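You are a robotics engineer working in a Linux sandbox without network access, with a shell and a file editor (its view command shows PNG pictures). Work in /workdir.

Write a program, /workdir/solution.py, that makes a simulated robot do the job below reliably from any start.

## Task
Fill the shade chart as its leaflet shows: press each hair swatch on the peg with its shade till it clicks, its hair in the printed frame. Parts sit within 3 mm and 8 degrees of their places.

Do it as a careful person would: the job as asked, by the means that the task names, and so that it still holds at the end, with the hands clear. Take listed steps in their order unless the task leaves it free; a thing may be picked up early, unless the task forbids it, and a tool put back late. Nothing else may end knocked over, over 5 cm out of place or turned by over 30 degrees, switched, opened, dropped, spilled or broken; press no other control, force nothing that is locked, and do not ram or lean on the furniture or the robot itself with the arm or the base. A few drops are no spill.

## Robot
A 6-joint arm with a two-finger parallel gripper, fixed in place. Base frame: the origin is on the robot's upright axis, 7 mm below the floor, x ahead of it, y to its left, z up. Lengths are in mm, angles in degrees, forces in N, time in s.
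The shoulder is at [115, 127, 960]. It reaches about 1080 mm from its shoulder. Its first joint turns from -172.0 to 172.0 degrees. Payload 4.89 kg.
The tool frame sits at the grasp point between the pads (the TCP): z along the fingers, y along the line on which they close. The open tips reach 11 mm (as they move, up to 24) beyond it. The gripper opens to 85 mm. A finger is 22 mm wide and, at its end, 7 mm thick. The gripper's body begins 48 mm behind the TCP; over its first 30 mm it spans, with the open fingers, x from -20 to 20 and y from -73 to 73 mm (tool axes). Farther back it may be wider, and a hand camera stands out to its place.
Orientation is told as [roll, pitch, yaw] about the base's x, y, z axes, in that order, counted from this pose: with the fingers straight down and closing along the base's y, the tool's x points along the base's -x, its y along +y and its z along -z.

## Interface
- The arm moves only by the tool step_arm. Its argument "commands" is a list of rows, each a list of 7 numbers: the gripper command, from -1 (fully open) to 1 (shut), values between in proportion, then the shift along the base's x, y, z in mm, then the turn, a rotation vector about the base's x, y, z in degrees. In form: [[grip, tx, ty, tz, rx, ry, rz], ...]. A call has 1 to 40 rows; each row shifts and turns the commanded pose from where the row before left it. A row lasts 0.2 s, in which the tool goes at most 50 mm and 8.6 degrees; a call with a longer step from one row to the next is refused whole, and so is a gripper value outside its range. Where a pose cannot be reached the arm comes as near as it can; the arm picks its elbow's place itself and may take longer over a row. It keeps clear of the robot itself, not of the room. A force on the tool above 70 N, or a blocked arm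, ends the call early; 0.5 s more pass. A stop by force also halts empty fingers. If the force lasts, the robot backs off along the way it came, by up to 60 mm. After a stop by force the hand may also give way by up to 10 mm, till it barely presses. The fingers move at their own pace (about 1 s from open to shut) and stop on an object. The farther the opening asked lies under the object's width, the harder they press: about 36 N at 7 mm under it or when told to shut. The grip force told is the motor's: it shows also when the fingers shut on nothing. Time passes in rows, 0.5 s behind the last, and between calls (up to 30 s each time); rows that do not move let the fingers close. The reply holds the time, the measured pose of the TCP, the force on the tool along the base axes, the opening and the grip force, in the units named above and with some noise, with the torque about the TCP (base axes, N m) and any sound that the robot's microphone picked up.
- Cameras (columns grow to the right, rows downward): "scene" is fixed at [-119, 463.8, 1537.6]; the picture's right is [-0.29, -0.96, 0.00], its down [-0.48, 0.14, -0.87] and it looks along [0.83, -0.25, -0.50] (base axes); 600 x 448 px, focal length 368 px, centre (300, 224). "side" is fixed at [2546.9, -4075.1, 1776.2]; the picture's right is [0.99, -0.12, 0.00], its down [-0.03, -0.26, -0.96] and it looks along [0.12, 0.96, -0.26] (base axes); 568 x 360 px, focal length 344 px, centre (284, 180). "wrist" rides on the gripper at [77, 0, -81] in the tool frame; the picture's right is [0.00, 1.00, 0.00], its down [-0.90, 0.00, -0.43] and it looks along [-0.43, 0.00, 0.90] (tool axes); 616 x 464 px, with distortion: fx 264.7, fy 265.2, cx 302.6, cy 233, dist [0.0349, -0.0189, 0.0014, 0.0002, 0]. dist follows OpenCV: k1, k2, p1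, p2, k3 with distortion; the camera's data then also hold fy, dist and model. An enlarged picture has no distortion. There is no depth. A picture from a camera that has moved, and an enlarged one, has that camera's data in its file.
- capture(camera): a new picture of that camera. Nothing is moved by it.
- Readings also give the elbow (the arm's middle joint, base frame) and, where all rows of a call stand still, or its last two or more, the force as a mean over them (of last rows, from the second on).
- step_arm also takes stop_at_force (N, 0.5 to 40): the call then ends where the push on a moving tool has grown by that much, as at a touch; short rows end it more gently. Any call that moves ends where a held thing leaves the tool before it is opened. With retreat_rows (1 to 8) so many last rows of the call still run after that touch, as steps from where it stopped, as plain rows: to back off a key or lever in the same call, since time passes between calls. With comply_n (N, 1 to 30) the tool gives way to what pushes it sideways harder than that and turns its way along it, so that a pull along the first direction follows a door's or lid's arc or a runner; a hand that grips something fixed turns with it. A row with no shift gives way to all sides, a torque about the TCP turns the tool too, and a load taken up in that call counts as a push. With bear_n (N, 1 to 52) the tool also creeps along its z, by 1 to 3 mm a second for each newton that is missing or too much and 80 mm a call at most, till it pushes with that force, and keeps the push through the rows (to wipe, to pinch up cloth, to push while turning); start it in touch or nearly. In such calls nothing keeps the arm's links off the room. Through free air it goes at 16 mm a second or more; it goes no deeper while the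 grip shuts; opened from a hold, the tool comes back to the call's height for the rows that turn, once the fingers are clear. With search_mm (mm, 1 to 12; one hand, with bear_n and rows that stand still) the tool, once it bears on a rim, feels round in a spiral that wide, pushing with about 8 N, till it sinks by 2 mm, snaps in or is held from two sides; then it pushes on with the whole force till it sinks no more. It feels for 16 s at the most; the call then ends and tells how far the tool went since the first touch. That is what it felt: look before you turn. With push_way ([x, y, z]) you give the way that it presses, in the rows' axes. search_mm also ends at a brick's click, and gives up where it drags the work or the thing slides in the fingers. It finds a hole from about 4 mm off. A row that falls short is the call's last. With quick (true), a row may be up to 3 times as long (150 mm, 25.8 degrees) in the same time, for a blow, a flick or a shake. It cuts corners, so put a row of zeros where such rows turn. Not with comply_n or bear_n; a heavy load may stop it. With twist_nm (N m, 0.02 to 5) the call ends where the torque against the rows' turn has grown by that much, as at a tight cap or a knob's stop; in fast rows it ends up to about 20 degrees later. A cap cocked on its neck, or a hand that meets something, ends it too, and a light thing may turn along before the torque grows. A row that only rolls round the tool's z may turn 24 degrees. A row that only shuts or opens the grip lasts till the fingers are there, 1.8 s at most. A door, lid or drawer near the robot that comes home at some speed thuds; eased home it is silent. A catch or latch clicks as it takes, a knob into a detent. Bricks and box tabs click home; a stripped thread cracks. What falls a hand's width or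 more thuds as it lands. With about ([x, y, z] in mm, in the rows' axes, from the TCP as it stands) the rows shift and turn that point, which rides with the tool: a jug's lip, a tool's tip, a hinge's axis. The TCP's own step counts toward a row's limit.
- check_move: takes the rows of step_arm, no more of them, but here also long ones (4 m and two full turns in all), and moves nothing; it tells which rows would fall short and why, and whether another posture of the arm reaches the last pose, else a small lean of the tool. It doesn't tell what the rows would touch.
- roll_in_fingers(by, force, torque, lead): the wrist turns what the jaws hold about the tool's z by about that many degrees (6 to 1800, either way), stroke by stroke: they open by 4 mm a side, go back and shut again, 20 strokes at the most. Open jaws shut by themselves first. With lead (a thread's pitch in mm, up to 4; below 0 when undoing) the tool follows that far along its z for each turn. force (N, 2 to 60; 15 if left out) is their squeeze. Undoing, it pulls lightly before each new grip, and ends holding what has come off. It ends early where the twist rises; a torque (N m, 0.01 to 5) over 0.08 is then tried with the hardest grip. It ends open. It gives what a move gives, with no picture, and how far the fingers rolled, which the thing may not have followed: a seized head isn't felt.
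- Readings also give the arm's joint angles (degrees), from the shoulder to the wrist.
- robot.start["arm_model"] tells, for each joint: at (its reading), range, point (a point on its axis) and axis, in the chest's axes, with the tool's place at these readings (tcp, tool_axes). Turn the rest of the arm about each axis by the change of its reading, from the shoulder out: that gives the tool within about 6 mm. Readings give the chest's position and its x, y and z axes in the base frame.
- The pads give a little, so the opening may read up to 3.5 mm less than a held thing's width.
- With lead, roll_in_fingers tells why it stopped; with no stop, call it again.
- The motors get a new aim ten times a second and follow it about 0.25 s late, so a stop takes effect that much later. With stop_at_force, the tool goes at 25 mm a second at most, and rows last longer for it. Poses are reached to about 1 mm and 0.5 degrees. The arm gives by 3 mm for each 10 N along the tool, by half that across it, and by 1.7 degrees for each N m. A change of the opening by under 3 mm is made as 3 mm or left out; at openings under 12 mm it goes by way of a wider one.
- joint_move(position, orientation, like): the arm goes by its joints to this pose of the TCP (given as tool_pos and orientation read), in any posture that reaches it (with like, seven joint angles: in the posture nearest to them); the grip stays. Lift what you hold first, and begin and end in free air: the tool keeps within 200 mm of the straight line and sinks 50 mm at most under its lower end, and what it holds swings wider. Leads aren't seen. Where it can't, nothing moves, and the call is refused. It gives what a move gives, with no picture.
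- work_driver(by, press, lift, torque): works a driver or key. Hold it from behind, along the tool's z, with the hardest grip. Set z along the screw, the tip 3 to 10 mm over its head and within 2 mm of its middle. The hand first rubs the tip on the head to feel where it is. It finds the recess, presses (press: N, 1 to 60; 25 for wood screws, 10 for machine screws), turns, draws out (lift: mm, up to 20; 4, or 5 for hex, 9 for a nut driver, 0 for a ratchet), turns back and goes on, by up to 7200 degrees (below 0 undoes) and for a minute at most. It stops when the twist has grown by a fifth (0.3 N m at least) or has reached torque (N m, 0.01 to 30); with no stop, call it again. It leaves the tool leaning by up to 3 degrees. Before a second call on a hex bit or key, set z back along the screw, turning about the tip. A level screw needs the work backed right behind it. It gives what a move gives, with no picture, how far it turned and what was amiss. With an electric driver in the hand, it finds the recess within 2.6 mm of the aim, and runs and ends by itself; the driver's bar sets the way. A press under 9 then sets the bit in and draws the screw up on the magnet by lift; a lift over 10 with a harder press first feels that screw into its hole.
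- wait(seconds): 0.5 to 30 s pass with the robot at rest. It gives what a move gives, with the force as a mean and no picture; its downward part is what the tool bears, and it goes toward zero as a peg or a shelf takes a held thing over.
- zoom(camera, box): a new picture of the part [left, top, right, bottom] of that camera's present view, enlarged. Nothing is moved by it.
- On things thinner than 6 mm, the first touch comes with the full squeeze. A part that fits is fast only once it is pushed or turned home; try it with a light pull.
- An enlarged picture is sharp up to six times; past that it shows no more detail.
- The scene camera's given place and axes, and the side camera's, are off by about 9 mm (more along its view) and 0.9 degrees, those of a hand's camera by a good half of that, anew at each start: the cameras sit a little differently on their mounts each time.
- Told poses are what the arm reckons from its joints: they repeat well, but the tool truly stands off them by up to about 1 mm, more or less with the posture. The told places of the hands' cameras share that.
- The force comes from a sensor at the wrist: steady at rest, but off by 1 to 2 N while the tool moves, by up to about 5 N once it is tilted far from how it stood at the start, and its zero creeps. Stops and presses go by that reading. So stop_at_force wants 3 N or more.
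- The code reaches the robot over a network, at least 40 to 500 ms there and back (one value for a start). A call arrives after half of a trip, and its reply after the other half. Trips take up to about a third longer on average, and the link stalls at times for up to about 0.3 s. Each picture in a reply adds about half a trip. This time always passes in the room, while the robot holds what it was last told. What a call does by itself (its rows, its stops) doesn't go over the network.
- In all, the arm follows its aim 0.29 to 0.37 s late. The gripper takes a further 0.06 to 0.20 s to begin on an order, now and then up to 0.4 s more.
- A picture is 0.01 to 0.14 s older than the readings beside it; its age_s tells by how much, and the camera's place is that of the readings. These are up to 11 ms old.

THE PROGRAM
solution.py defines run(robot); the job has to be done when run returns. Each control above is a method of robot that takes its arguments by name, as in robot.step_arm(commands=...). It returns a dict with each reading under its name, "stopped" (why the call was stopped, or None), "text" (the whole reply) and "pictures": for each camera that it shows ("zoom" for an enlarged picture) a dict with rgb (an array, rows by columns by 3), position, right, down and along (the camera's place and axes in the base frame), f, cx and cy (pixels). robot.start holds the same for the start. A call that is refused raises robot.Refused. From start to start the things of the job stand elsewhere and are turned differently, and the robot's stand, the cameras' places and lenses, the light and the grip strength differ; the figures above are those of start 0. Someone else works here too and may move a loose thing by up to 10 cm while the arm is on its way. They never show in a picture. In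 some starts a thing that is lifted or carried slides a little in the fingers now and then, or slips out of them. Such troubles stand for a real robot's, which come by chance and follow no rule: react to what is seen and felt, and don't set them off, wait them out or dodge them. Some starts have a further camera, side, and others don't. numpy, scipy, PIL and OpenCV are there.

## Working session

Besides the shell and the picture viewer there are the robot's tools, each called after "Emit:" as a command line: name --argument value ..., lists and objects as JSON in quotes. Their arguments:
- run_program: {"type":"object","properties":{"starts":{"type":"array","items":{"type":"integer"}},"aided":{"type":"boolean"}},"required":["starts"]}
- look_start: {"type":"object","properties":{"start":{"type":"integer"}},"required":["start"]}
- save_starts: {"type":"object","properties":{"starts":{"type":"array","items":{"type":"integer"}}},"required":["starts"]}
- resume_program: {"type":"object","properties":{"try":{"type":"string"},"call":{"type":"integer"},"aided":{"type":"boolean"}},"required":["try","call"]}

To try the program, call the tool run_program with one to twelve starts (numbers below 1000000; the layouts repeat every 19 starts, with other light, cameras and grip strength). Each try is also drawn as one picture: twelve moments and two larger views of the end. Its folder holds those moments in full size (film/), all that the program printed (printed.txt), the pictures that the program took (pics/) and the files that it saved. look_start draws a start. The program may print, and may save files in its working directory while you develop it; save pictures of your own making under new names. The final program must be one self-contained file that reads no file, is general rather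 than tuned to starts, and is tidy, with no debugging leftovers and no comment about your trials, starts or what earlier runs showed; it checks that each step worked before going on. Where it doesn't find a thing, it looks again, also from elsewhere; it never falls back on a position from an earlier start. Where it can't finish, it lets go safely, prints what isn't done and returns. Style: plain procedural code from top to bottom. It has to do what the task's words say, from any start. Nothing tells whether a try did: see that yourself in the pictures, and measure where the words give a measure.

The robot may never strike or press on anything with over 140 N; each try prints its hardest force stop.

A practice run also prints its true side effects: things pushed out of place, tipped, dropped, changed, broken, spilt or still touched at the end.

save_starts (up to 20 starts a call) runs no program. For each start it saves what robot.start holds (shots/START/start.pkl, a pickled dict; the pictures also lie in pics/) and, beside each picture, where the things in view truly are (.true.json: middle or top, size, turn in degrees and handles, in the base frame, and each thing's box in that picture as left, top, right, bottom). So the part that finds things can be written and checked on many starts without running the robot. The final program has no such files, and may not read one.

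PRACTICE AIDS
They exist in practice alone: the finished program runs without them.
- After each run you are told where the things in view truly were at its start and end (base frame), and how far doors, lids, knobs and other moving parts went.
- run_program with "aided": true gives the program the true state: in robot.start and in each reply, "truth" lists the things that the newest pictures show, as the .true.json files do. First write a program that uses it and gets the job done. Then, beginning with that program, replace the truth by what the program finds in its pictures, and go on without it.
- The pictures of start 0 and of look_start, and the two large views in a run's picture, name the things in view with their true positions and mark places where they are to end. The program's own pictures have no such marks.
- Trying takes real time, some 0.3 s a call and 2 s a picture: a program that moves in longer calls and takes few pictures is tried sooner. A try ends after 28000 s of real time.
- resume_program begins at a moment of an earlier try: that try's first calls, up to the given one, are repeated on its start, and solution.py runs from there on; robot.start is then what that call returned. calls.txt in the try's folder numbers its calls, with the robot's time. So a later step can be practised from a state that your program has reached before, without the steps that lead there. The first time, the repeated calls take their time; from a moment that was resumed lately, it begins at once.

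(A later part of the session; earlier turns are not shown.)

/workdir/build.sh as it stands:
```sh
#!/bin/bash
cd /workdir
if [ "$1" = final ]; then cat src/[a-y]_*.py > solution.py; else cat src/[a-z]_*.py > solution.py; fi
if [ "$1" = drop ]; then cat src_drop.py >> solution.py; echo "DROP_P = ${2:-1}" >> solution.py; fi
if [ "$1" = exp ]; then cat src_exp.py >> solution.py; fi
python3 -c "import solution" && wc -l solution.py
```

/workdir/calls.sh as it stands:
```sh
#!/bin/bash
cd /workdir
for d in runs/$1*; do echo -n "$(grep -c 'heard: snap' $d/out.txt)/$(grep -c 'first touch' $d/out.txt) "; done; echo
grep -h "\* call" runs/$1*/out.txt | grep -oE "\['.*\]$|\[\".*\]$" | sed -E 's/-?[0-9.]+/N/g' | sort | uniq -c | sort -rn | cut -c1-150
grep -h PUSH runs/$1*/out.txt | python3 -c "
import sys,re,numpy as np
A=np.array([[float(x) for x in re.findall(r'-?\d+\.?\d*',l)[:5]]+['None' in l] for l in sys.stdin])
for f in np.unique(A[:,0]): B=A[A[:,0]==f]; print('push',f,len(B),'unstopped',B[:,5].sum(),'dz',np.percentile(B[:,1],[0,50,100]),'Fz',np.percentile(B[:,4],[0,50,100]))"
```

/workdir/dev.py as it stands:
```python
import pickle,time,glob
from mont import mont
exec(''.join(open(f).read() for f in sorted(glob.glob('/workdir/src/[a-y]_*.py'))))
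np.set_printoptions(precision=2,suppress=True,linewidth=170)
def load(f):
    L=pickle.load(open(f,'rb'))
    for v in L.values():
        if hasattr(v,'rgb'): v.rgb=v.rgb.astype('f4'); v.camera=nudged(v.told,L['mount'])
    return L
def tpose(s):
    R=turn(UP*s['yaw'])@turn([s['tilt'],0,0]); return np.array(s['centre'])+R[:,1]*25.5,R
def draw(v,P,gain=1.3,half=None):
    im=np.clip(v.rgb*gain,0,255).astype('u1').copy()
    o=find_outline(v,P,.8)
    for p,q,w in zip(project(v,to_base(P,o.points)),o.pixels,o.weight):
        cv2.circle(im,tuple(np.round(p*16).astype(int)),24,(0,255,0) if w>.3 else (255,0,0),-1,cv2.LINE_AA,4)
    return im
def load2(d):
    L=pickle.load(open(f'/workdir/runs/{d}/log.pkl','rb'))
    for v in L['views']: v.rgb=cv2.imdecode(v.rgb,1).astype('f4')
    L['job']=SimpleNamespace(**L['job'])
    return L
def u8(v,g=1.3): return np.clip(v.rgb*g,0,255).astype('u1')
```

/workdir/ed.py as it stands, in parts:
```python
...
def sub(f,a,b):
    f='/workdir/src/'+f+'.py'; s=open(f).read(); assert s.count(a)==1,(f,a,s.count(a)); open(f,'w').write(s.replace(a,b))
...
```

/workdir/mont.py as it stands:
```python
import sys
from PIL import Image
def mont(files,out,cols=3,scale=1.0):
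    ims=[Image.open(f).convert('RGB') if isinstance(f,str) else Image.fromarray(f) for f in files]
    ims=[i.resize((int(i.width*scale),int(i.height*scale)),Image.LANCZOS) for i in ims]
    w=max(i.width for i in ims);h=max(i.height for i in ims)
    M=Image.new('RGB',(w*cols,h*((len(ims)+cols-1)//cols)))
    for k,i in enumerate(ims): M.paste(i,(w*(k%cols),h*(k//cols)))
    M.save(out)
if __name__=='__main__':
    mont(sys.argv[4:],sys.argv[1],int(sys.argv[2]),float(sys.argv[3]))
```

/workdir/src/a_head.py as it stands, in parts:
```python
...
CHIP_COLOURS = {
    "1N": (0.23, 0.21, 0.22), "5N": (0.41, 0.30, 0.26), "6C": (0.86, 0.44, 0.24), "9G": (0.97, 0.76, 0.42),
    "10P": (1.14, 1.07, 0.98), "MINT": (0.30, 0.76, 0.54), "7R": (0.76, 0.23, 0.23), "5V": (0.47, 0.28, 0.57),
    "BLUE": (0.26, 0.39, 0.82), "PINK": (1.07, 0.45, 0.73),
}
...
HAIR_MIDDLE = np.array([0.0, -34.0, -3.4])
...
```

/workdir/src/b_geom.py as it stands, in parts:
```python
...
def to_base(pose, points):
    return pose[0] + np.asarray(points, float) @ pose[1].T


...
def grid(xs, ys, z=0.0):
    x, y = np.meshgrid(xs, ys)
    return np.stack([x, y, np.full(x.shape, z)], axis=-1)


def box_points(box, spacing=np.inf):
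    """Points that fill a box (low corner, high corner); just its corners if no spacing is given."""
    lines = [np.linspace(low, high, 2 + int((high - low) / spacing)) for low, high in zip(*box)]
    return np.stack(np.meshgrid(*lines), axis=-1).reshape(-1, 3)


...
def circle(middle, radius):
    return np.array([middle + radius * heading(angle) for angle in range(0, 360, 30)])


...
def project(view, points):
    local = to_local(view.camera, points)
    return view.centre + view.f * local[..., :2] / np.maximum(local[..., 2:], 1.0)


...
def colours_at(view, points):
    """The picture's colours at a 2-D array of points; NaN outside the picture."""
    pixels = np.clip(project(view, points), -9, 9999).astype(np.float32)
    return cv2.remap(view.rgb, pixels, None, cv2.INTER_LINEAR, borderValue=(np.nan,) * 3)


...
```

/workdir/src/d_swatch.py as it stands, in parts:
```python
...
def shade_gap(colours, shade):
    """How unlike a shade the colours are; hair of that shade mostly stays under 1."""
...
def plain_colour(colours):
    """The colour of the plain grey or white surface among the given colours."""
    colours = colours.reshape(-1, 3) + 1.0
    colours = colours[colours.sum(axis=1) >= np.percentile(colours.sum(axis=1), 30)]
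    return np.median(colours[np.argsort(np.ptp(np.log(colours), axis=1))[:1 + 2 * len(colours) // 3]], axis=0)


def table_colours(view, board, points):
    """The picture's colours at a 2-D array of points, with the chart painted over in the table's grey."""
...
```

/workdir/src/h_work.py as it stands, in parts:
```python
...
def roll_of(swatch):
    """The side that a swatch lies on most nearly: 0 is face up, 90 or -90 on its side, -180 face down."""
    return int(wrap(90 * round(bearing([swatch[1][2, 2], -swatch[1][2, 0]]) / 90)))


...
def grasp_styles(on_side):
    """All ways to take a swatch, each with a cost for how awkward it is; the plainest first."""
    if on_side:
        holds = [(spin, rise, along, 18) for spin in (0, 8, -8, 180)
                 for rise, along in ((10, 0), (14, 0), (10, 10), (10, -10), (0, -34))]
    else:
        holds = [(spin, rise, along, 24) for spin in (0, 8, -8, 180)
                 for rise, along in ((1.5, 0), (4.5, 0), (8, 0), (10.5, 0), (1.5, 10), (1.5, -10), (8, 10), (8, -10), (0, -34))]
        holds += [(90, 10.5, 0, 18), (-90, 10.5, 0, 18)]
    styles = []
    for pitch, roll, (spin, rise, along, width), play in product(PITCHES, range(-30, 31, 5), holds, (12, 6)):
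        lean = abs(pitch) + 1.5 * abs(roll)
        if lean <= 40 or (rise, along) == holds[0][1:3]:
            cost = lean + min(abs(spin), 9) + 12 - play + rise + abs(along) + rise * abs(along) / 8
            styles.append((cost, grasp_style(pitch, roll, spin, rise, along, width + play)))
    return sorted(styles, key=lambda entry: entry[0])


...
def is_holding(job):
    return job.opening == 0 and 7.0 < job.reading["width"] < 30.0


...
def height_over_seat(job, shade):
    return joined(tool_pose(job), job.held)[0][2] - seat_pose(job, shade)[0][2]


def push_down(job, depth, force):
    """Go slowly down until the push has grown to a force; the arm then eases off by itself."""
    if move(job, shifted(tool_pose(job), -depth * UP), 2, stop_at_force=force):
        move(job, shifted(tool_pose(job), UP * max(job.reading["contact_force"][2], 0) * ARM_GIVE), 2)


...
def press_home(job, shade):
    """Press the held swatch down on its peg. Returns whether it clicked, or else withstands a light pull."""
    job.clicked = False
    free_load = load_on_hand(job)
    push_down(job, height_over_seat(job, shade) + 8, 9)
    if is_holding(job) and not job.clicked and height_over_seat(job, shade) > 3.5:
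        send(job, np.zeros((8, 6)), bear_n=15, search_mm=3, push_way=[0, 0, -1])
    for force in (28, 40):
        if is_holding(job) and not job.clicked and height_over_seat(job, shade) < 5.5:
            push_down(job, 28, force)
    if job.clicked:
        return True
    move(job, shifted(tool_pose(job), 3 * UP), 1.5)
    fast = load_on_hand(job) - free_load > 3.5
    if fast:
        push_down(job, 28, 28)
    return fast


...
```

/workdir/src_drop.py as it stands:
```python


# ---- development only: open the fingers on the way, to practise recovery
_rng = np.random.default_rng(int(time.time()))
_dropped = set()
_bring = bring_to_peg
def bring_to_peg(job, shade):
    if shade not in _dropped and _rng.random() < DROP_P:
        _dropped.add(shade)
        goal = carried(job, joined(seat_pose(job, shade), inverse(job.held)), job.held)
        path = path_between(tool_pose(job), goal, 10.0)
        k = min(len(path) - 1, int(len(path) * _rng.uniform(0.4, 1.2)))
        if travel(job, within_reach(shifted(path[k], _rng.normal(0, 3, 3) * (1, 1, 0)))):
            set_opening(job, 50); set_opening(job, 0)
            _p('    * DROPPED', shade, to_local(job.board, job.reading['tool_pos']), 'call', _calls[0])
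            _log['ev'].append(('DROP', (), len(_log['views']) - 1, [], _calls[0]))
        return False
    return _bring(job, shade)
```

```bash
cd /workdir && ./calls.sh 020; grep -h -B1 "PUSH" runs/020_start27/out.txt | cut -c1-150 | head -70; cat runs/020_start27/calls.txt | sed -n 90,104p | cut -c1-200
```

```text
10/1 10/2 10/0 10/1 10/1 10/1 
     59 ['heard: snap', "stopped in row N: the force on the tool changed by as much as was asked; the commanded pose now lies on the row's line, as fa
     57 ["stopped in row N: the force on the tool changed by as much as was asked; the commanded pose now lies on the row's line, as far along as the 
      5 ['the tool went since the first touch: [N, N, N]', 'stopped in row N: it sank and bears again, or is held from two sides; the commanded pose i
      1 ['the tool went since the first touch: [N, N, N]', 'heard: snap', 'stopped in row N: it sank and bears again, or is held from two sides; the c
push 9.0 60 unstopped 0.0 dz [-11.3  -8.5  -3.5] Fz [-8.7  0.8  2.5]
push 28.0 54 unstopped 0.0 dz [-1.8  -1.25 -0.1 ] Fz [-0.4   2.25  5.3 ]
push 40.0 1 unstopped 0.0 dz [-1.3 -1.3 -1.3] Fz [2.2 2.2 2.2]
    * call 64 79.9 [245.2, 700.2, 786.0] [-0.3, 1.8, 83.3] [0.3, 0.0, 0.4] 24.0 36.5 ["stopped in row 8: the force on the tool changed by as much as w
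    PUSH 9 -8.4 [0.3, 0.0, 0.4] stopped in row 8: the force on
    * call 65 82.4 [245.0, 700.0, 784.5] [-0.3, 1.8, 83.3] [0.7, 0.1, 1.4] 24.0 36.9 ['heard: snap', "stopped in row 10: the force on the tool changed
    PUSH 28 -1.5 [0.7, 0.1, 1.4] stopped in row 10: the force o
--
    * call 81 106.6 [294.7, 693.5, 786.3] [0.1, 1.9, 83.2] [1.1, -0.5, 1.0] 24.0 36.7 ["stopped in row 8: the force on the tool changed by as much as 
    PUSH 9 -7.2 [1.1, -0.5, 1.0] stopped in row 8: the force on
    * call 82 109.0 [294.8, 693.3, 784.9] [0.0, 1.9, 83.2] [0.6, -3.5, 2.0] 24.0 36.8 ['heard: snap', "stopped in row 9: the force on the tool changed
    PUSH 28 -1.4 [0.6, -3.5, 2.0] stopped in row 9: the force on
--
    * call 98 131.8 [344.7, 688.4, 786.0] [-0.1, 1.5, 83.1] [-0.4, -0.7, -8.7] 24.0 36.2 ['heard: snap', "stopped in row 7: the force on the tool chan
    PUSH 9 -8.5 [-0.4, -0.7, -8.7] stopped in row 7: the force on
--
    * call 114 161.8 [394.2, 680.4, 786.3] [-0.2, 1.9, 83.3] [0.3, -0.6, 0.8] 24.0 36.5 ["stopped in row 8: the force on the tool changed by as much a
    PUSH 9 -7.6 [0.3, -0.6, 0.8] stopped in row 8: the force on
    * call 115 164.2 [394.1, 680.0, 785.1] [-0.3, 1.8, 83.2] [0.1, -1.4, 1.8] 24.0 36.7 ['heard: snap', "stopped in row 9: the force on the tool chang
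    PUSH 28 -1.2 [0.1, -1.4, 1.8] stopped in row 9: the force on
--
    * call 149 221.9 [444.4, 675.4, 785.7] [0.1, 1.8, 82.9] [1.5, -0.5, 0.0] 24.0 36.7 ["stopped in row 9: the force on the tool changed by as much as
    PUSH 9 -8.1 [1.5, -0.5, 0.0] stopped in row 9: the force on
    * call 150 224.5 [444.0, 675.6, 784.7] [0.0, 1.6, 83.0] [-0.2, -0.5, 1.5] 24.0 36.4 ['heard: snap', "stopped in row 10: the force on the tool chan
    PUSH 28 -1.0 [-0.2, -0.5, 1.5] stopped in row 10: the force o
--
    * call 166 244.8 [233.9, 605.6, 787.8] [0.1, 1.7, 83.0] [0.4, 0.4, -7.5] 24.0 36.4 ['heard: snap', "stopped in row 6: the force on the tool change
    PUSH 9 -6.5 [0.4, 0.4, -7.5] stopped in row 6: the force on
--
    * call 198 288.3 [283.5, 600.2, 785.8] [0.2, 1.9, 83.2] [0.6, -0.9, 0.7] 24.0 36.3 ["stopped in row 8: the force on the tool changed by as much as
    PUSH 9 -8.4 [0.6, -0.9, 0.7] stopped in row 8: the force on
    * call 199 290.5 [283.3, 599.6, 784.6] [0.0, 1.8, 83.1] [0.5, -1.0, -0.4] 24.0 37.0 ['heard: snap', "stopped in row 8: the force on the tool chang
    PUSH 28 -1.2 [0.5, -1.0, -0.4] stopped in row 8: the force on
--
    * call 215 315.8 [331.7, 586.6, 787.7] [-0.2, -15.9, 83.3] [-0.7, 0.3, 1.6] 24.0 36.8 ["stopped in row 9: the force on the tool changed by as much
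    PUSH 9 -7.5 [-0.7, 0.3, 1.6] stopped in row 9: the force on
    * call 216 318.2 [332.0, 585.9, 786.3] [-0.1, -16.5, 83.3] [-1.6, -0.7, 3.8] 24.0 37.0 ['heard: snap', "stopped in row 9: the force on the tool ch
    PUSH 28 -1.4 [-1.6, -0.7, 3.8] stopped in row 9: the force on
--
    * call 232 338.6 [382.5, 587.1, 785.8] [0.1, 1.6, 83.0] [0.8, 0.3, 0.1] 24.0 36.9 ["stopped in row 8: the force on the tool changed by as much as 
    PUSH 9 -8.2 [0.8, 0.3, 0.1] stopped in row 8: the force on
    * call 233 340.9 [382.7, 587.3, 784.7] [0.0, 1.6, 83.0] [0.2, -0.7, 2.2] 24.0 36.2 ['heard: snap', "stopped in row 9: the force on the tool change
    PUSH 28 -1.1 [0.2, -0.7, 2.2] stopped in row 9: the force on
--
    * call 249 363.4 [431.7, 580.8, 786.4] [-0.2, 1.6, 82.9] [1.5, -0.8, 0.6] 24.0 36.7 ["stopped in row 8: the force on the tool changed by as much a
    PUSH 9 -7.6 [1.5, -0.8, 0.6] stopped in row 8: the force on
    * call 250 365.7 [432.0, 580.6, 785.0] [-0.1, 1.8, 82.9] [1.6, -3.6, 2.3] 24.0 36.7 ['heard: snap', "stopped in row 9: the force on the tool chang
    PUSH 28 -1.4 [1.6, -3.6, 2.3] stopped in row 9: the force on
90 120.5 s step_arm
91 122.0 s step_arm
92 123.5 s step_arm
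93 126.6 s step_arm
94 126.7 s zoom
95 126.8 s zoom
96 128.6 s step_arm
97 129.9 s step_arm
98 131.8 s step_arm
99 134.5 s step_arm
100 136.0 s step_arm
101 137.6 s step_arm
102 137.7 s zoom
103 143.7 s step_arm
104 143.8 s zoom
```

```bash
cd /workdir && grep -l "pop" runs/*/out.txt; grep -h "pop" runs/*/out.txt | cut -c1-200 | head; cat ed.py; grep -h -o "heard: [a-z, ]*" runs/*/out.txt | sort | uniq -c
```

```text
runs/019_start20/out.txt
runs/019_start21/out.txt
runs/019_start24/out.txt
runs/019_start25/out.txt
runs/019_start27/out.txt
    * call 197 369.6 [381.8, 752.4, 784.7] [0.1, 2.1, 86.8] [0.7, -0.4, 0.0] 24.1 34.1 ['heard: pop']
    * call 147 246.4 [379.6, 741.0, 784.6] [-0.1, 4.3, 91.7] [0.1, -0.4, 2.7] 24.1 32.8 ['heard: pop', 'stops so far: 2, the hardest at 100 N']
    * call 182 299.5 [232.4, 639.2, 784.1] [0.0, 2.0, 91.9] [-0.4, -1.1, 2.5] 24.1 32.5 ['heard: pop', 'stops so far: 2, the hardest at 100 N']
    * call 254 407.7 [432.3, 645.1, 784.0] [0.2, 1.9, 91.9] [0.1, -0.2, 0.5] 24.1 32.5 ['heard: pop', 'stops so far: 3, the hardest at 100 N']
    * call 219 381.8 [686.8, 269.1, 768.5] [0.1, 1.9, 47.3] [-1.4, -0.4, 2.9] 23.9 31.7 ['heard: pop', 'stops so far: 1, the hardest at 70 N']
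    * call 163 279.7 [193.0, 722.2, 788.5] [0.1, 2.2, 97.4] [-0.7, 1.1, 1.4] 24.1 36.9 ['heard: pop']
    * call 93 134.7 [345.0, 688.7, 781.4] [0.0, 1.4, 83.1] [0.1, -0.2, -0.8] 24.0 36.5 ['heard: pop', 'stops so far: 1, the hardest at 87 N']
    * call 217 330.0 [382.3, 587.6, 781.4] [-0.2, 2.1, 83.2] [0.8, -1.4, 1.7] 24.0 36.6 ['heard: pop', 'stops so far: 1, the hardest at 87 N']
import re
def sub(f,a,b):
    f='/workdir/src/'+f+'.py'; s=open(f).read(); assert s.count(a)==1,(f,a,s.count(a)); open(f,'w').write(s.replace(a,b))
def repl(f,name,new):
    f='/workdir/src/'+f+'.py'; s=open(f).read()
    m=re.search(r'^def '+name+r'\(.*?(?=\n\n\n|\n?\Z)',s,re.S|re.M); open(f,'w').write(s[:m.start()]+new.strip('\n')+s[m.end():])
      8 heard: pop
    445 heard: snap
```

```bash
cd /workdir && python3 - <<'E'
from ed import *
sub('h_work','''        if is_holding(job) and not job.clicked and height_over_seat(job, shade) < 5.5:
            push_down(job, 28, force)
    if job.clicked:
        return True
''','''        if is_holding(job) and height_over_seat(job, shade) < 5.5:
            push_down(job, 28, force)
        if job.clicked:
            return True
''')
sub('h_work','''        holds = [(spin, rise, along, 18) for spin in (0, 8, -8, 180)
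                 for rise, along in ((10, 0), (14, 0), (10, 10), (10, -10), (0, -34))]
    else:
        holds = [(spin, rise, along, 24) for spin in (0, 8, -8, 180)
                 for rise, along in ((1.5, 0), (4.5, 0), (8, 0), (10.5, 0), (1.5, 10), (1.5, -10), (8, 10), (8, -10), (0, -34))]
''','''        places = (10, 0), (14, 0), (10, 10), (10, -10), (0, -34)
        holds = [(spin, *place, 18) for spin in (0, 8, -8, 180) for place in places]
    else:
        places = (1.5, 0), (4.5, 0), (8, 0), (10.5, 0), (1.5, 10), (1.5, -10), (8, 10), (8, -10), (0, -34)
        holds = [(spin, *place, 24) for spin in (0, 8, -8, 180) for place in places]
''')
E
./build.sh drop 0.6
```

```text
1415 solution.py
```

Emit:
run_program --starts '[49,51,39,50]'

```text
start 49: the program ran to its end; ended at 671 s after 401 calls; force stops 0; side effects: none; picture: runs/021_start49/film.png
truly, at the start (base frame, mm): shade chart board middle [246.0, 675.0, 751.0], turned 96.0 degrees; hair swatch middle [440.0, 737.0, 748.0], turned -17.0 degrees; hair swatch middle [-17.0, 754.0, 748.0], turned -162.0 degrees; hair swatch middle [583.0, 816.0, 748.0], turned 40.0 degrees; hair swatch middle [76.0, 598.0, 748.0], turned 96.0 degrees; hair swatch middle [445.0, 841.0, 748.0], turned -52.0 degrees; hair swatch middle [567.0, 673.0, 748.0], turned 175.0 degrees; hair swatch middle [-31.0, 629.0, 748.0], turned -161.0 degrees; hair swatch middle [62.0, 762.0, 748.0], turned 31.0 degrees; hair swatch middle [500.0, 763.0, 748.0], turned 15.0 degrees; hair swatch middle [14.0, 524.0, 748.0], turned 16.0 degrees
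truly, at the end (base frame, mm): shade chart board middle [246.0, 674.0, 751.0], turned 96.0 degrees; hair swatch middle [220.0, 571.0, 763.0], turned 96.0 degrees; hair swatch middle [215.0, 621.0, 763.0], turned 96.0 degrees; hair swatch middle [209.0, 670.0, 763.0], turned 96.0 degrees; hair swatch middle [204.0, 720.0, 763.0], turned 96.0 degrees; hair swatch middle [199.0, 770.0, 763.0], turned 96.0 degrees; hair swatch middle [316.0, 581.0, 763.0], turned 96.0 degrees; hair swatch middle [310.0, 631.0, 763.0], turned 96.0 degrees; hair swatch middle [305.0, 681.0, 763.0], turned 96.0 degrees; hair swatch middle [300.0, 731.0, 763.0], turned 96.0 degrees; hair swatch middle [294.0, 780.0, 763.0], turned 96.0 degrees; shade chart leaflet middle [212.0, 984.0, 873.0], turned 5.0 degrees
The chart is filled.

start 51: the program ran to its end; ended at 1236 s after 615 calls; force stops 0; side effects: none; picture: runs/021_start51/film.png
truly, at the start (base frame, mm): shade chart board middle [284.0, 585.0, 750.0], turned 92.0 degrees; hair swatch middle [488.0, 718.0, 747.0], turned -170.0 degrees; hair swatch middle [47.0, 556.0, 747.0], turned 140.0 degrees; hair swatch middle [537.0, 650.0, 747.0], turned 88.0 degrees; hair swatch middle [135.0, 589.0, 747.0], turned -2.0 degrees; hair swatch middle [525.0, 551.0, 747.0], turned -56.0 degrees; hair swatch middle [653.0, 576.0, 747.0], turned -114.0 degrees; hair swatch middle [92.0, 778.0, 747.0], turned -132.0 degrees; hair swatch middle [361.0, 760.0, 747.0], turned -105.0 degrees; hair swatch middle [591.0, 882.0, 747.0], turned 165.0 degrees; hair swatch middle [80.0, 663.0, 747.0], turned -110.0 degrees
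truly, at the end (base frame, mm): shade chart board middle [285.0, 585.0, 750.0], turned 92.0 degrees; hair swatch middle [251.0, 484.0, 762.0], turned 91.0 degrees; hair swatch middle [250.0, 534.0, 762.0], turned 92.0 degrees; hair swatch middle [248.0, 584.0, 762.0], turned 92.0 degrees; hair swatch middle [247.0, 634.0, 762.0], turned 92.0 degrees; hair swatch middle [245.0, 685.0, 762.0], turned 92.0 degrees; hair swatch middle [347.0, 487.0, 762.0], turned 92.0 degrees; hair swatch middle [345.0, 537.0, 762.0], turned 92.0 degrees; hair swatch middle [344.0, 587.0, 762.0], turned 92.0 degrees; hair swatch middle [343.0, 637.0, 762.0], turned 91.0 degrees; hair swatch middle [341.0, 687.0, 762.0], turned 92.0 degrees; shade chart leaflet middle [224.0, 928.0, 871.0], turned 0.0 degrees
The chart is filled.

start 39: the program ran to its end; ended at 786 s after 449 calls; force stops 0; side effects: none; picture: runs/021_start39/film.png
truly, at the start (base frame, mm): shade chart board middle [434.0, 782.0, 742.0], turned -3.0 degrees; hair swatch middle [707.0, 696.0, 739.0], turned 61.0 degrees; hair swatch middle [163.0, 886.0, 739.0], turned -45.0 degrees; hair swatch middle [557.0, 604.0, 739.0], turned 45.0 degrees; hair swatch middle [231.0, 661.0, 739.0], turned -129.0 degrees; hair swatch middle [347.0, 634.0, 739.0], turned 76.0 degrees; hair swatch middle [479.0, 579.0, 739.0], turned 172.0 degrees; hair swatch middle [152.0, 787.0, 739.0], turned 123.0 degrees; hair swatch middle [153.0, 630.0, 739.0], turned -29.0 degrees; hair swatch middle [689.0, 595.0, 739.0], turned 133.0 degrees; hair swatch middle [293.0, 574.0, 739.0], turned 59.0 degrees
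truly, at the end (base frame, mm): shade chart board middle [434.0, 782.0, 742.0], turned -3.0 degrees; hair swatch middle [336.0, 824.0, 754.0], turned -3.0 degrees; hair swatch middle [386.0, 821.0, 754.0], turned -3.0 degrees; hair swatch middle [436.0, 819.0, 754.0], turned -3.0 degrees; hair swatch middle [486.0, 816.0, 754.0], turned -3.0 degrees; hair swatch middle [536.0, 813.0, 754.0], turned -4.0 degrees; hair swatch middle [331.0, 728.0, 754.0], turned -3.0 degrees; hair swatch middle [381.0, 725.0, 754.0], turned -4.0 degrees; hair swatch middle [431.0, 723.0, 754.0], turned -3.0 degrees; hair swatch middle [481.0, 720.0, 754.0], turned -3.0 degrees; hair swatch middle [531.0, 717.0, 754.0], turned -3.0 degrees; shade chart leaflet middle [438.0, 1022.0, 863.0], turned -1.0 degrees
The chart is filled.

start 50: the program ran to its end; ended at 946 s after 518 calls; force stops 0; side effects: none; picture: runs/021_start50/film.png
truly, at the start (base frame, mm): shade chart board middle [390.0, 766.0, 756.0], turned -8.0 degrees; hair swatch middle [658.0, 825.0, 753.0], turned 172.0 degrees; hair swatch middle [153.0, 971.0, 753.0], turned 69.0 degrees; hair swatch middle [485.0, 575.0, 753.0], turned -99.0 degrees; hair swatch middle [262.0, 586.0, 753.0], turned 58.0 degrees; hair swatch middle [349.0, 586.0, 753.0], turned -94.0 degrees; hair swatch middle [165.0, 797.0, 753.0], turned 177.0 degrees; hair swatch middle [182.0, 686.0, 753.0], turned 155.0 degrees; hair swatch middle [583.0, 679.0, 753.0], turned -172.0 degrees; hair swatch middle [184.0, 888.0, 753.0], turned -10.0 degrees
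truly, at the end (base frame, mm): shade chart board middle [390.0, 765.0, 756.0], turned -8.0 degrees; hair swatch middle [296.0, 815.0, 768.0], turned -8.0 degrees; hair swatch middle [346.0, 808.0, 768.0], turned -8.0 degrees; hair swatch middle [395.0, 801.0, 768.0], turned -8.0 degrees; hair swatch middle [445.0, 794.0, 768.0], turned -8.0 degrees; hair swatch middle [494.0, 787.0, 768.0], turned -8.0 degrees; hair swatch middle [283.0, 720.0, 768.0], turned -8.0 degrees; hair swatch middle [332.0, 713.0, 768.0], turned -8.0 degrees; hair swatch middle [382.0, 706.0, 768.0], turned -8.0 degrees; hair swatch middle [431.0, 699.0, 768.0], turned -8.0 degrees; hair swatch middle [481.0, 692.0, 768.0], turned -8.0 degrees; shade chart leaflet middle [439.0, 998.0, 878.0], turned -6.0 degrees
The chart is filled.
```

```bash
cd /workdir && ./calls.sh 021; for d in runs/021*; do echo $d $(grep -c DROPPED $d/out.txt) $(grep "^fill_place" $d/out.txt | awk '{print $2":"$4}' | tr '\n' ' '); done; python3 story.py 021 2>&1 | cut -c1-220 | head -70
```

```text
10/1 10/2 10/2 10/1 
     53 ["stopped in row N: the force on the tool changed by as much as was asked; the commanded pose now lies on the row's line, as far along as the 
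     38 ['heard: snap', "stopped in row N: the force on the tool changed by as much as was asked; the commanded pose now lies on the row's line, as fa
      5 ['stopped in row N: the held thing left the tool; the commanded pose is now the measured one']
      4 ['the tool went since the first touch: [N, N, N]', 'stopped in row N: it sank and bears again, or is held from two sides; the commanded pose i
      2 ['the tool went since the first touch: [N, N, N]', 'heard: snap', 'stopped in row N: it sank and bears again, or is held from two sides; the c
push 9.0 40 unstopped 0.0 dz [-9.6 -8.4 -3.2] Fz [-7.8   1.05  3.1 ]
push 28.0 40 unstopped 0.0 dz [-2.4 -1.3  0. ] Fz [0.3 2.5 4.8]
runs/021_start39 5 1N:True 5N:True 6C:True 9G:True 10P:True MINT:True 7R:True 5V:True BLUE:True PINK:True
runs/021_start49 5 1N:True 5N:True 6C:True 9G:True 10P:True MINT:True 7R:True 5V:True BLUE:True PINK:True
runs/021_start50 5 1N:True 5N:True 6C:True 9G:True 10P:True MINT:True 7R:True 5V:True BLUE:True PINK:True
runs/021_start51 7 1N:True 5N:True 6C:True 9G:False 10P:True MINT:True 7R:False 5V:True BLUE:True PINK:True 9G:True 7R:True
== runs/021_start39
1N OK G(pi-6 ro-5 ri1.5) rest I37(99/93 r0 d1 h9) G(ri1.5 D) drop@77 I41(100/98 r0 d1 h22) G(ri1.5 D) ok
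5N OK G(pi3 ri1.5 D) drop@111 I50(99/82 r91 d2 h25) G(pi3 ri10) HOVER_OVER-FAIL51 I54(100/97 r90 d1 h25) G(pi3 ri10) HOVER_OVER-FAIL55 I58(100/95 r90 d2 h25) G(pi3 ri10) HOVER_OVER-FAIL59 I62(99/86 r90 d2 h26) G(pi3 ri10
6C OK G(pi6 ri1.5 D) ok
9G OK G(pi9 ri4.5 D) ok
10P OK G(pi15 ri4.5 D) drop@254 I94(96/96 r-0 d1 h23) G(pi6 ri10.5) rest I98(100/96 r-0 d1 h9) G(pi15 ri4.5 D) ok
MINT OK G(ri1.5 D) ok
7R OK G(ri1.5 D) drop@323 I110(100/96 r-0 d1 h9) G(ri1.5 D) ok
5V OK G(ri1.5 D) drop@358 I118(97/98 r0 d2 h23) G(ri10.5) rest I122(100/99 r-0 d1 h9) G(ri1.5 D) ok
BLUE OK G(sp8 ri1.5 D) ok
PINK OK G(ri1.5 D) ok
== runs/021_start49
1N OK G(ri1.5 D) drop@53 I32(100/99 r0 d1 h23) G(ri1.5 D) ok
5N OK G(ri1.5 D) drop@87 I40(90/79 r-93 d2 h25) G(pi3 ro5 ri14) rest I44(100/81 r-91 d2 h26) G(ri10) rest I48(100/97 r-1 d2 h9) G(ri1.5 D) ok
6C OK G(ro-15 ri4.5) rest I56(100/96 r-0 d2 h9) G(ri1.5 D) ok
9G OK G(ri1.5 D) ok
10P OK G(pi9 ri4.5 D) drop@206 I68(99/95 r-0 d2 h23) G(ri1.5 D) ok
MINT OK G(ri1.5 D) ok
7R OK G(ri1.5 D) drop@260 I80(100/94 r-1 d1 h9) G(ri1.5 D) ok
5V OK G(ri1.5 D) drop@295 I88(100/99 r0 d2 h23) G(ri10.5) rest I92(100/98 r-0 d2 h9) G(ri1.5 D) ok
BLUE OK G(ri1.5 D) BRING_TO_PEG-FAIL97 LIFT-FAIL97 I100(100/98 r-0 d1 h9) G(ri1.5 D) ok
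PINK OK G(ri1.5 D) ok
== runs/021_start50
1N OK G(pi-24 ri1.5) rest I33(100/93 r0 d1 h9) G(ri1.5 D) drop@72 I37(99/96 r-0 d1 h23) G(ri1.5 D) ok
5N OK G(ro-20 ri1.5) rest I45(100/96 r-1 d2 h9) G(ri1.5 D) drop@124 I49(100/98 r179 d12 h24) G(ri1.5) rest I53(100/96 r-180 d12 h11) turn_over I58(100/94 r-2 d-20 h11) G(ri4.5 D) ok
6C OK G(ri1.5 D) ok
9G OK G(pi3 ri1.5 D) ok
10P OK G(pi6 ri1.5 D) drop@234 I74(99/93 r-179 d11 h25) G(ri8) rest I78(100/97 r178 d12 h11) turn_over I83(100/95 r1 d2 h9) G(pi6 ri1.5 D) TAKE-FAIL84 I88(100/93 r1 d2 h9) G(pi6 ri1.5 D) BRING_TO_PEG-FAIL89 LIFT-FAIL89 I
MINT OK G(sp8 ri1.5 D) ok
7R OK G(ri1.5 D) drop@375 I108(90/97 r0 d2 h9) G(ri1.5 al-10) rest I112(100/96 r0 d2 h9) G(ri1.5 D) ok
5V OK G(sp-8 ri1.5 D) drop@427 I120(98/98 r8 d16 h35) G(ri8) rest I124(100/98 r0 d2 h9) G(ri1.5 D) ok
BLUE OK G(ri1.5 D) ok
PINK OK G(pi6 ri1.5 D) ok
== runs/021_start51
1N OK G(ri1.5 D) drop@60 I36(100/96 r-1 d1 h23) G(pi6 ri8 D) ok
5N OK G(ri1.5 D) ok
6C OK G(ri1.5 D) drop@111 I48(100/96 r0 d1 h23) G(ri1.5 D) ok
9G FAILED G(ri1.5 D) drop@145 I56(100/82 r-90 d2 h26) G(ri10) HOVER_OVER-FAIL57 I60(100/81 r-90 d2 h26) G(ri10) HOVER_OVER-FAIL61 I64(100/88 r-90 d2 h26) G(ri10) HOVER_OVER-FAIL65 I68(100/82 r-90 d2 h26) G(ri10) HOVER_OV
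10P OK G(ri1.5 D) ok
MINT OK G(ri1.5 D) ok
7R FAILED G(ri1.5 D) drop@266 I103(98/98 r0 d3 h23) G(ri1.5 D) TAKE-FAIL104 I108(83/77 r1 d3 h23) G(ri1.5 D) TAKE-FAIL109 I113(93/81 r1 d3 h23) G(ri1.5 D) TAKE-FAIL114 I118(94/77 r0 d3 h23) G(ri1.5 al-10) TAKE-FAIL119 I1
5V OK G(ri1.5 D) drop@415 I146(98/98 r-1 d1 h23) G(ri1.5 D) ok
BLUE OK G(pi-24 ri1.5) rest I154(100/96 r1 d2 h9) G(pi3 ro15 ri1.5) rest I158(100/99 r0 d2 h9) G(ri1.5 D) drop@484 I162(95/96 r0 d1 h23) G(ri1.5 D) ok
PINK OK G(ri1.5 D) drop@518 I170(96/90 r-2 d1 h23) G(pi18 sp8 ri8 D) ok
9G OK I187(100/97 r-1 d2 h23) G(ri1.5 D) ok
7R OK I194(100/96 r0 d2 h9) G(ri1.5 D) ok
```

View /workdir/runs/021_start51/film.png

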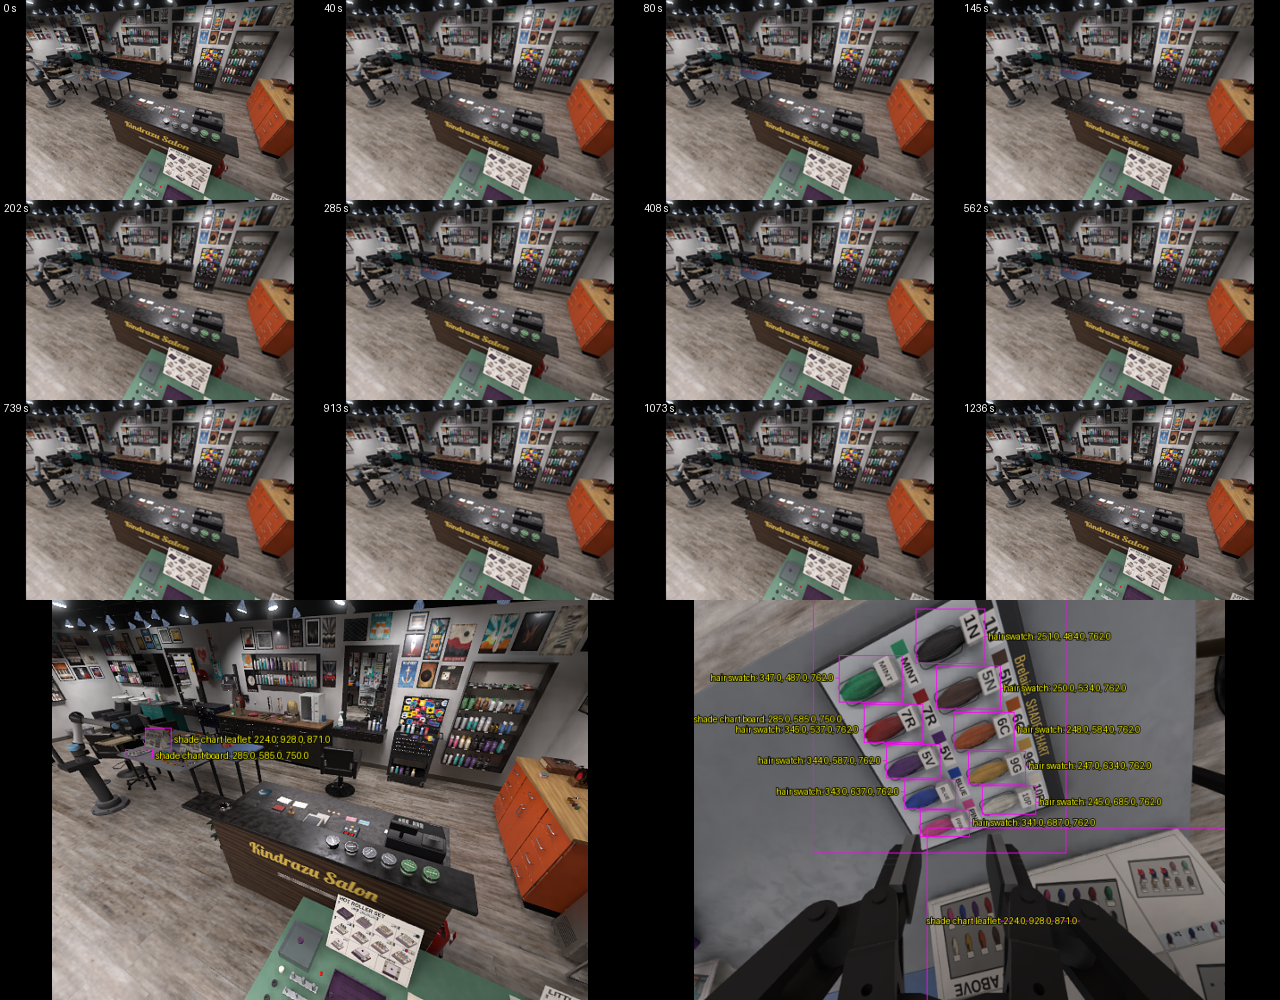

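```bash
cd /workdir && cat dev.py; grep -n -A2 "fit_level view\(57\|61\|65\) " runs/021_start51/out.txt | cut -c1-240; grep -n -A2 "fit_level view\(51\|55\|59\) " runs/021_start39/out.txt | cut -c1-240
```

```text
import pickle,time,glob
from mont import mont
exec(''.join(open(f).read() for f in sorted(glob.glob('/workdir/src/[a-y]_*.py'))))
np.set_printoptions(precision=2,suppress=True,linewidth=170)
def load(f):
    L=pickle.load(open(f,'rb'))
    for v in L.values():
        if hasattr(v,'rgb'): v.rgb=v.rgb.astype('f4'); v.camera=nudged(v.told,L['mount'])
    return L
def tpose(s):
    R=turn(UP*s['yaw'])@turn([s['tilt'],0,0]); return np.array(s['centre'])+R[:,1]*25.5,R
def draw(v,P,gain=1.3,half=None):
    im=np.clip(v.rgb*gain,0,255).astype('u1').copy()
    o=find_outline(v,P,.8)
    for p,q,w in zip(project(v,to_base(P,o.points)),o.pixels,o.weight):
        cv2.circle(im,tuple(np.round(p*16).astype(int)),24,(0,255,0) if w>.3 else (255,0,0),-1,cv2.LINE_AA,4)
    return im
def load2(d):
    L=pickle.load(open(f'/workdir/runs/{d}/log.pkl','rb'))
    for v in L['views']: v.rgb=cv2.imdecode(v.rgb,1).astype('f4')
    L['job']=SimpleNamespace(**L['job'])
    return L
def u8(v,g=1.3): return np.clip(v.rgb*g,0,255).astype('u1')
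286:    fit_level view57 <[171.1 609.4 765.2] y-168.6 up[ 1.    0.03 -0.  ]> -> (<[171.1 609.3 765.2] y-169.4 up[ 1.    0.03 -0.  ]>, 0.85) [0.0s]
287-    hair_shade view57 <[284.  585.2 753. ] y-178.5 up[0. 0. 1.]> <[171.1 609.3 765.2] y-169.4 up[ 1.    0.03 -0.  ]> -> None [0.0s]
288-  hover_over  9G <[171.1 609.4 765.2] y-168.6 up[ 1.    0.03 -0.  ]> {'pitch': 0.0, 'roll': 0.0, 'spin': 0.0, 'rise': 10.0, 'along': 0.0, 'opening': 30.0, 'direct': 0.0} -> None [0.0s]
--
300:    fit_level view61 <[171.1 609.3 765.1] y-168.5 up[ 1.    0.03 -0.  ]> -> (<[171.  609.2 765.1] y-169.4 up[ 1.    0.03 -0.  ]>, 0.85) [0.0s]
301-    hair_shade view61 <[284.  585.2 753. ] y-178.5 up[0. 0. 1.]> <[171.  609.2 765.1] y-169.4 up[ 1.    0.03 -0.  ]> -> 6C [0.0s]
302-  hover_over  9G <[171.1 609.3 765.1] y-168.5 up[ 1.    0.03 -0.  ]> {'pitch': 0.0, 'roll': 0.0, 'spin': 0.0, 'rise': 10.0, 'along': 0.0, 'opening': 30.0, 'direct': 0.0} -> None [0.0s]
--
314:    fit_level view65 <[171.  609.4 764.7] y-168.6 up[ 1.    0.03 -0.  ]> -> (<[171.  609.2 764.7] y-169.3 up[ 1.    0.03 -0.  ]>, 0.86) [0.0s]
315-    hair_shade view65 <[284.  585.2 753. ] y-178.5 up[0. 0. 1.]> <[171.  609.2 764.7] y-169.3 up[ 1.    0.03 -0.  ]> -> 6C [0.0s]
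316-  hover_over  9G <[171.  609.4 764.7] y-168.6 up[ 1.    0.03 -0.  ]> {'pitch': 0.0, 'roll': 0.0, 'spin': 0.0, 'rise': 10.0, 'along': 0.0, 'opening': 30.0, 'direct': 0.0} -> None [0.0s]
248:    fit_level view51 <[416.4 842.1 755.6] y72.4 up[-1.    0.03 -0.01]> -> (<[416.4 842.1 755.6] y73.2 up[-1.    0.03 -0.01]>, 0.84) [0.0s]
249-    hair_shade view51 <[433.3 781.6 744.2] y86.9 up[0. 0. 1.]> <[416.4 842.1 755.6] y73.2 up[-1.    0.03 -0.01]> -> None [0.0s]
250-  hover_over  5N <[416.4 842.1 755.6] y72.4 up[-1.    0.03 -0.01]> {'pitch': 3.0, 'roll': 0.0, 'spin': 0.0, 'rise': 10.0, 'along': 0.0, 'opening': 30.0, 'direct': 0.0} -> None [0.0s]
--
259:    fit_level view55 <[416.3 841.8 755.3] y72.8 up[-1.    0.03  0.  ]> -> (<[416.3 842.1 755.3] y72.7 up[-1.    0.03  0.  ]>, 0.83) [0.0s]
260-    hair_shade view55 <[433.3 781.6 744.2] y86.9 up[0. 0. 1.]> <[416.3 842.1 755.3] y72.7 up[-1.    0.03  0.  ]> -> None [0.0s]
261-  hover_over  5N <[416.3 841.8 755.3] y72.8 up[-1.    0.03  0.  ]> {'pitch': 3.0, 'roll': 0.0, 'spin': 0.0, 'rise': 10.0, 'along': 0.0, 'opening': 30.0, 'direct': 0.0} -> None [0.0s]
--
270:    fit_level view59 <[416.2 842.1 755.6] y72.8 up[-1.    0.03 -0.  ]> -> (<[416.2 842.  755.6] y73.2 up[-1.    0.03 -0.  ]>, 0.83) [0.0s]
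271-    hair_shade view59 <[433.3 781.6 744.2] y86.9 up[0. 0. 1.]> <[416.2 842.  755.6] y73.2 up[-1.    0.03 -0.  ]> -> None [0.0s]
272-  hover_over  5N <[416.2 842.1 755.6] y72.8 up[-1.    0.03 -0.  ]> {'pitch': 3.0, 'roll': 0.0, 'spin': 0.0, 'rise': 10.0, 'along': 0.0, 'opening': 30.0, 'direct': 0.0} -> None [0.0s]
```

```bash
cd /workdir && cat mont.py; cat > t1.py <<'E'
from dev import *
ims=[]
for d,ns in (('021_start51',(55,57)),('021_start39',(49,51))):
    L=load2(d)
    for n in ns:
        v=L['views'][n]
        ev=[e for e in L['ev'] if e[0]=='hair_shade' and e[2]>=n][0]
        P=ev[3][1]
        im=u8(v).copy()
        for p in project(v,to_base(P,HAIR_MIDDLE+grid([-3,3],[-14,7]))).reshape(-1,2): cv2.circle(im,tuple(p.astype(int)),3,(0,255,0),-1)
        ims.append(im)
cv2.imwrite('/workdir/m_a1.png',np.vstack([np.hstack(ims[:2]),np.hstack(ims[2:])])[...,::-1])
E
python3 t1.py
```

```text
import sys
from PIL import Image
def mont(files,out,cols=3,scale=1.0):
    ims=[Image.open(f).convert('RGB') if isinstance(f,str) else Image.fromarray(f) for f in files]
    ims=[i.resize((int(i.width*scale),int(i.height*scale)),Image.LANCZOS) for i in ims]
    w=max(i.width for i in ims);h=max(i.height for i in ims)
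    M=Image.new('RGB',(w*cols,h*((len(ims)+cols-1)//cols)))
    for k,i in enumerate(ims): M.paste(i,(w*(k%cols),h*(k//cols)))
    M.save(out)
if __name__=='__main__':
    mont(sys.argv[4:],sys.argv[1],int(sys.argv[2]),float(sys.argv[3]))
```

View /workdir/m_a1.png

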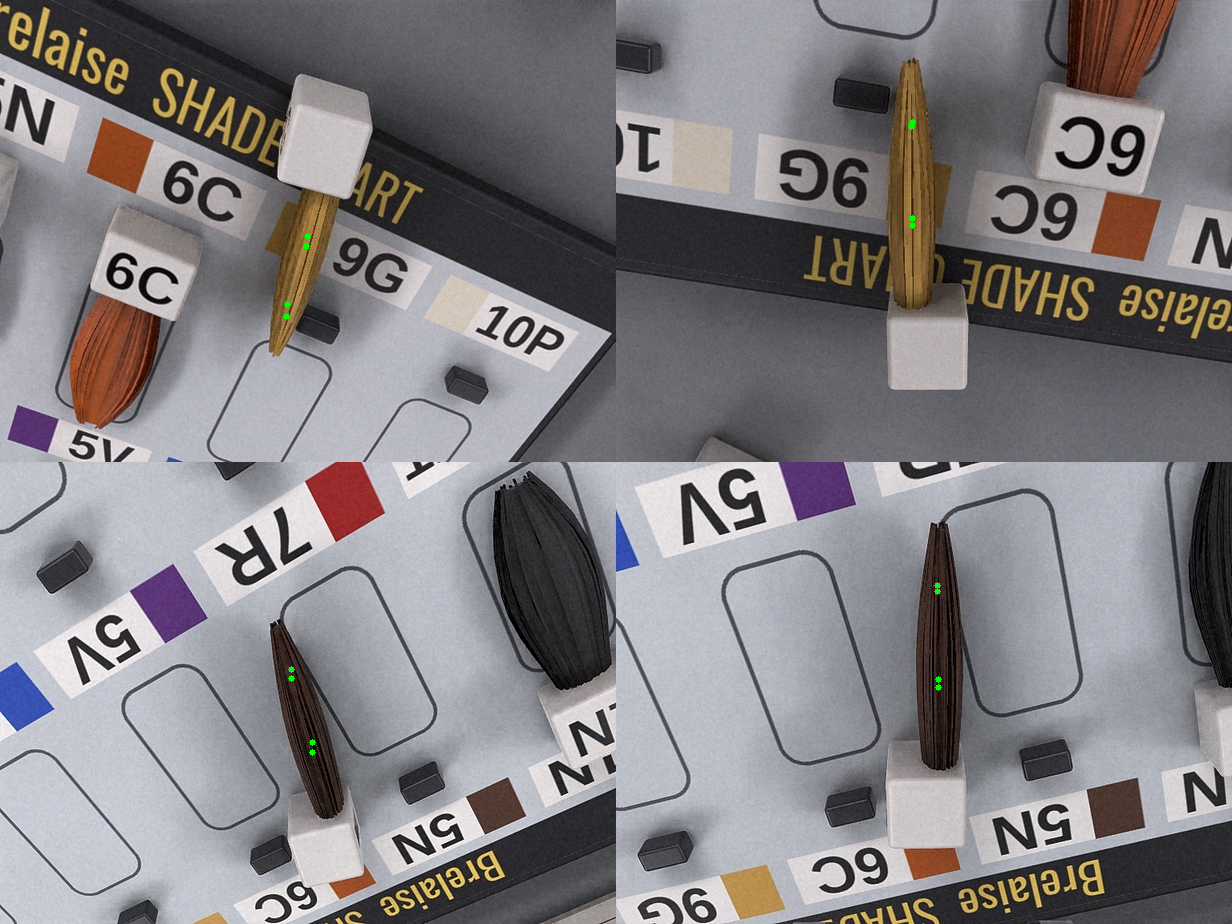

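```bash
cd /workdir && cat > t2.py <<'E'
from dev import *
import os
def gaps(view,board,swatch,pts):
    hair = colours_at(view, to_base(swatch, HAIR_MIDDLE + pts))
    if np.isnan(hair).mean() > 0.5: return None
    around = to_base(swatch, HAIR_MIDDLE) + grid(*[np.arange(-45.0, 46.0, 3.0)] * 2)
    colour = np.nanmedian(hair, axis=(0, 1)) / plain_colour(table_colours(view, board, around))
    return colour
old=grid(np.arange(-3.0, 4.0), np.arange(-14.0, 8.0))
new=box_points([(-4,-14,-3),(4,8,3)],0.7)[None]
R=[]
for d in sorted(glob.glob('runs/01[79]*')+glob.glob('runs/02*')):
    if not os.path.exists(d+'/log.pkl'): continue
    L=load2(d[5:]); ev=L['ev']
    for i,e in enumerate(ev):
        if e[0]=='hair_shade' and e[1] and e[1][-1] in('hover_over','shows_seated'):
            sh=[x for x in ev[i+1:] if x[0]==e[1][-1]][0][3][0]
            v=L['views'][e[2]]; B,P=e[3][:2]
            R.append((d,e[2],sh,roll_of(P),gaps(v,B,P,old),gaps(v,B,P,new)))
pickle.dump(R,open('t2.pkl','wb'))
for k in (4,5):
    print('--',k)
    for roll in (0,90,180):
        g=np.array([[shade_gap(r[k],r[2]),min(shade_gap(r[k],s) for s in CHIP_COLOURS if s!=r[2])] for r in R if abs(r[3])==roll and r[k] is not None])
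        print(roll,len(g),np.percentile(g[:,0],[50,90,99,100]),np.percentile(g[:,1]-g[:,0],[0,1,10,50]))
for r in R:
    g=shade_gap(r[5],r[2]); o=min((shade_gap(r[5],s),s) for s in CHIP_COLOURS if s!=r[2])
    if g>1.4 or o[0]-g<.7: print(r[:4],round(g,2),round(o[0],2),o[1],r[5])
E
python3 t2.py | cut -c1-160 | head -50
```

```text
-- 4
0 948 [0.43 0.73 1.03 1.42] [0.81 1.23 1.43 2.18]
90 30 [1.94 3.09 4.14 4.26] [-1.29 -1.24 -0.71  1.37]
180 10 [0.43 1.11 1.53 1.57] [1.18 1.2  1.46 2.02]
-- 5
0 948 [0.42 0.71 1.01 1.44] [0.9  1.23 1.44 2.22]
90 30 [0.38 0.8  1.01 1.07] [1.05 1.11 1.32 1.96]
180 10 [0.38 1.05 1.52 1.57] [1.18 1.21 1.48 2.03]
('runs/017_start15', 80, '10P', -180) 1.57 2.75 9G [1.12 1.12 1.11]
('runs/021_start39', 119, '5V', 0) 1.44 4.95 PINK [0.94 0.58 1.28]
```

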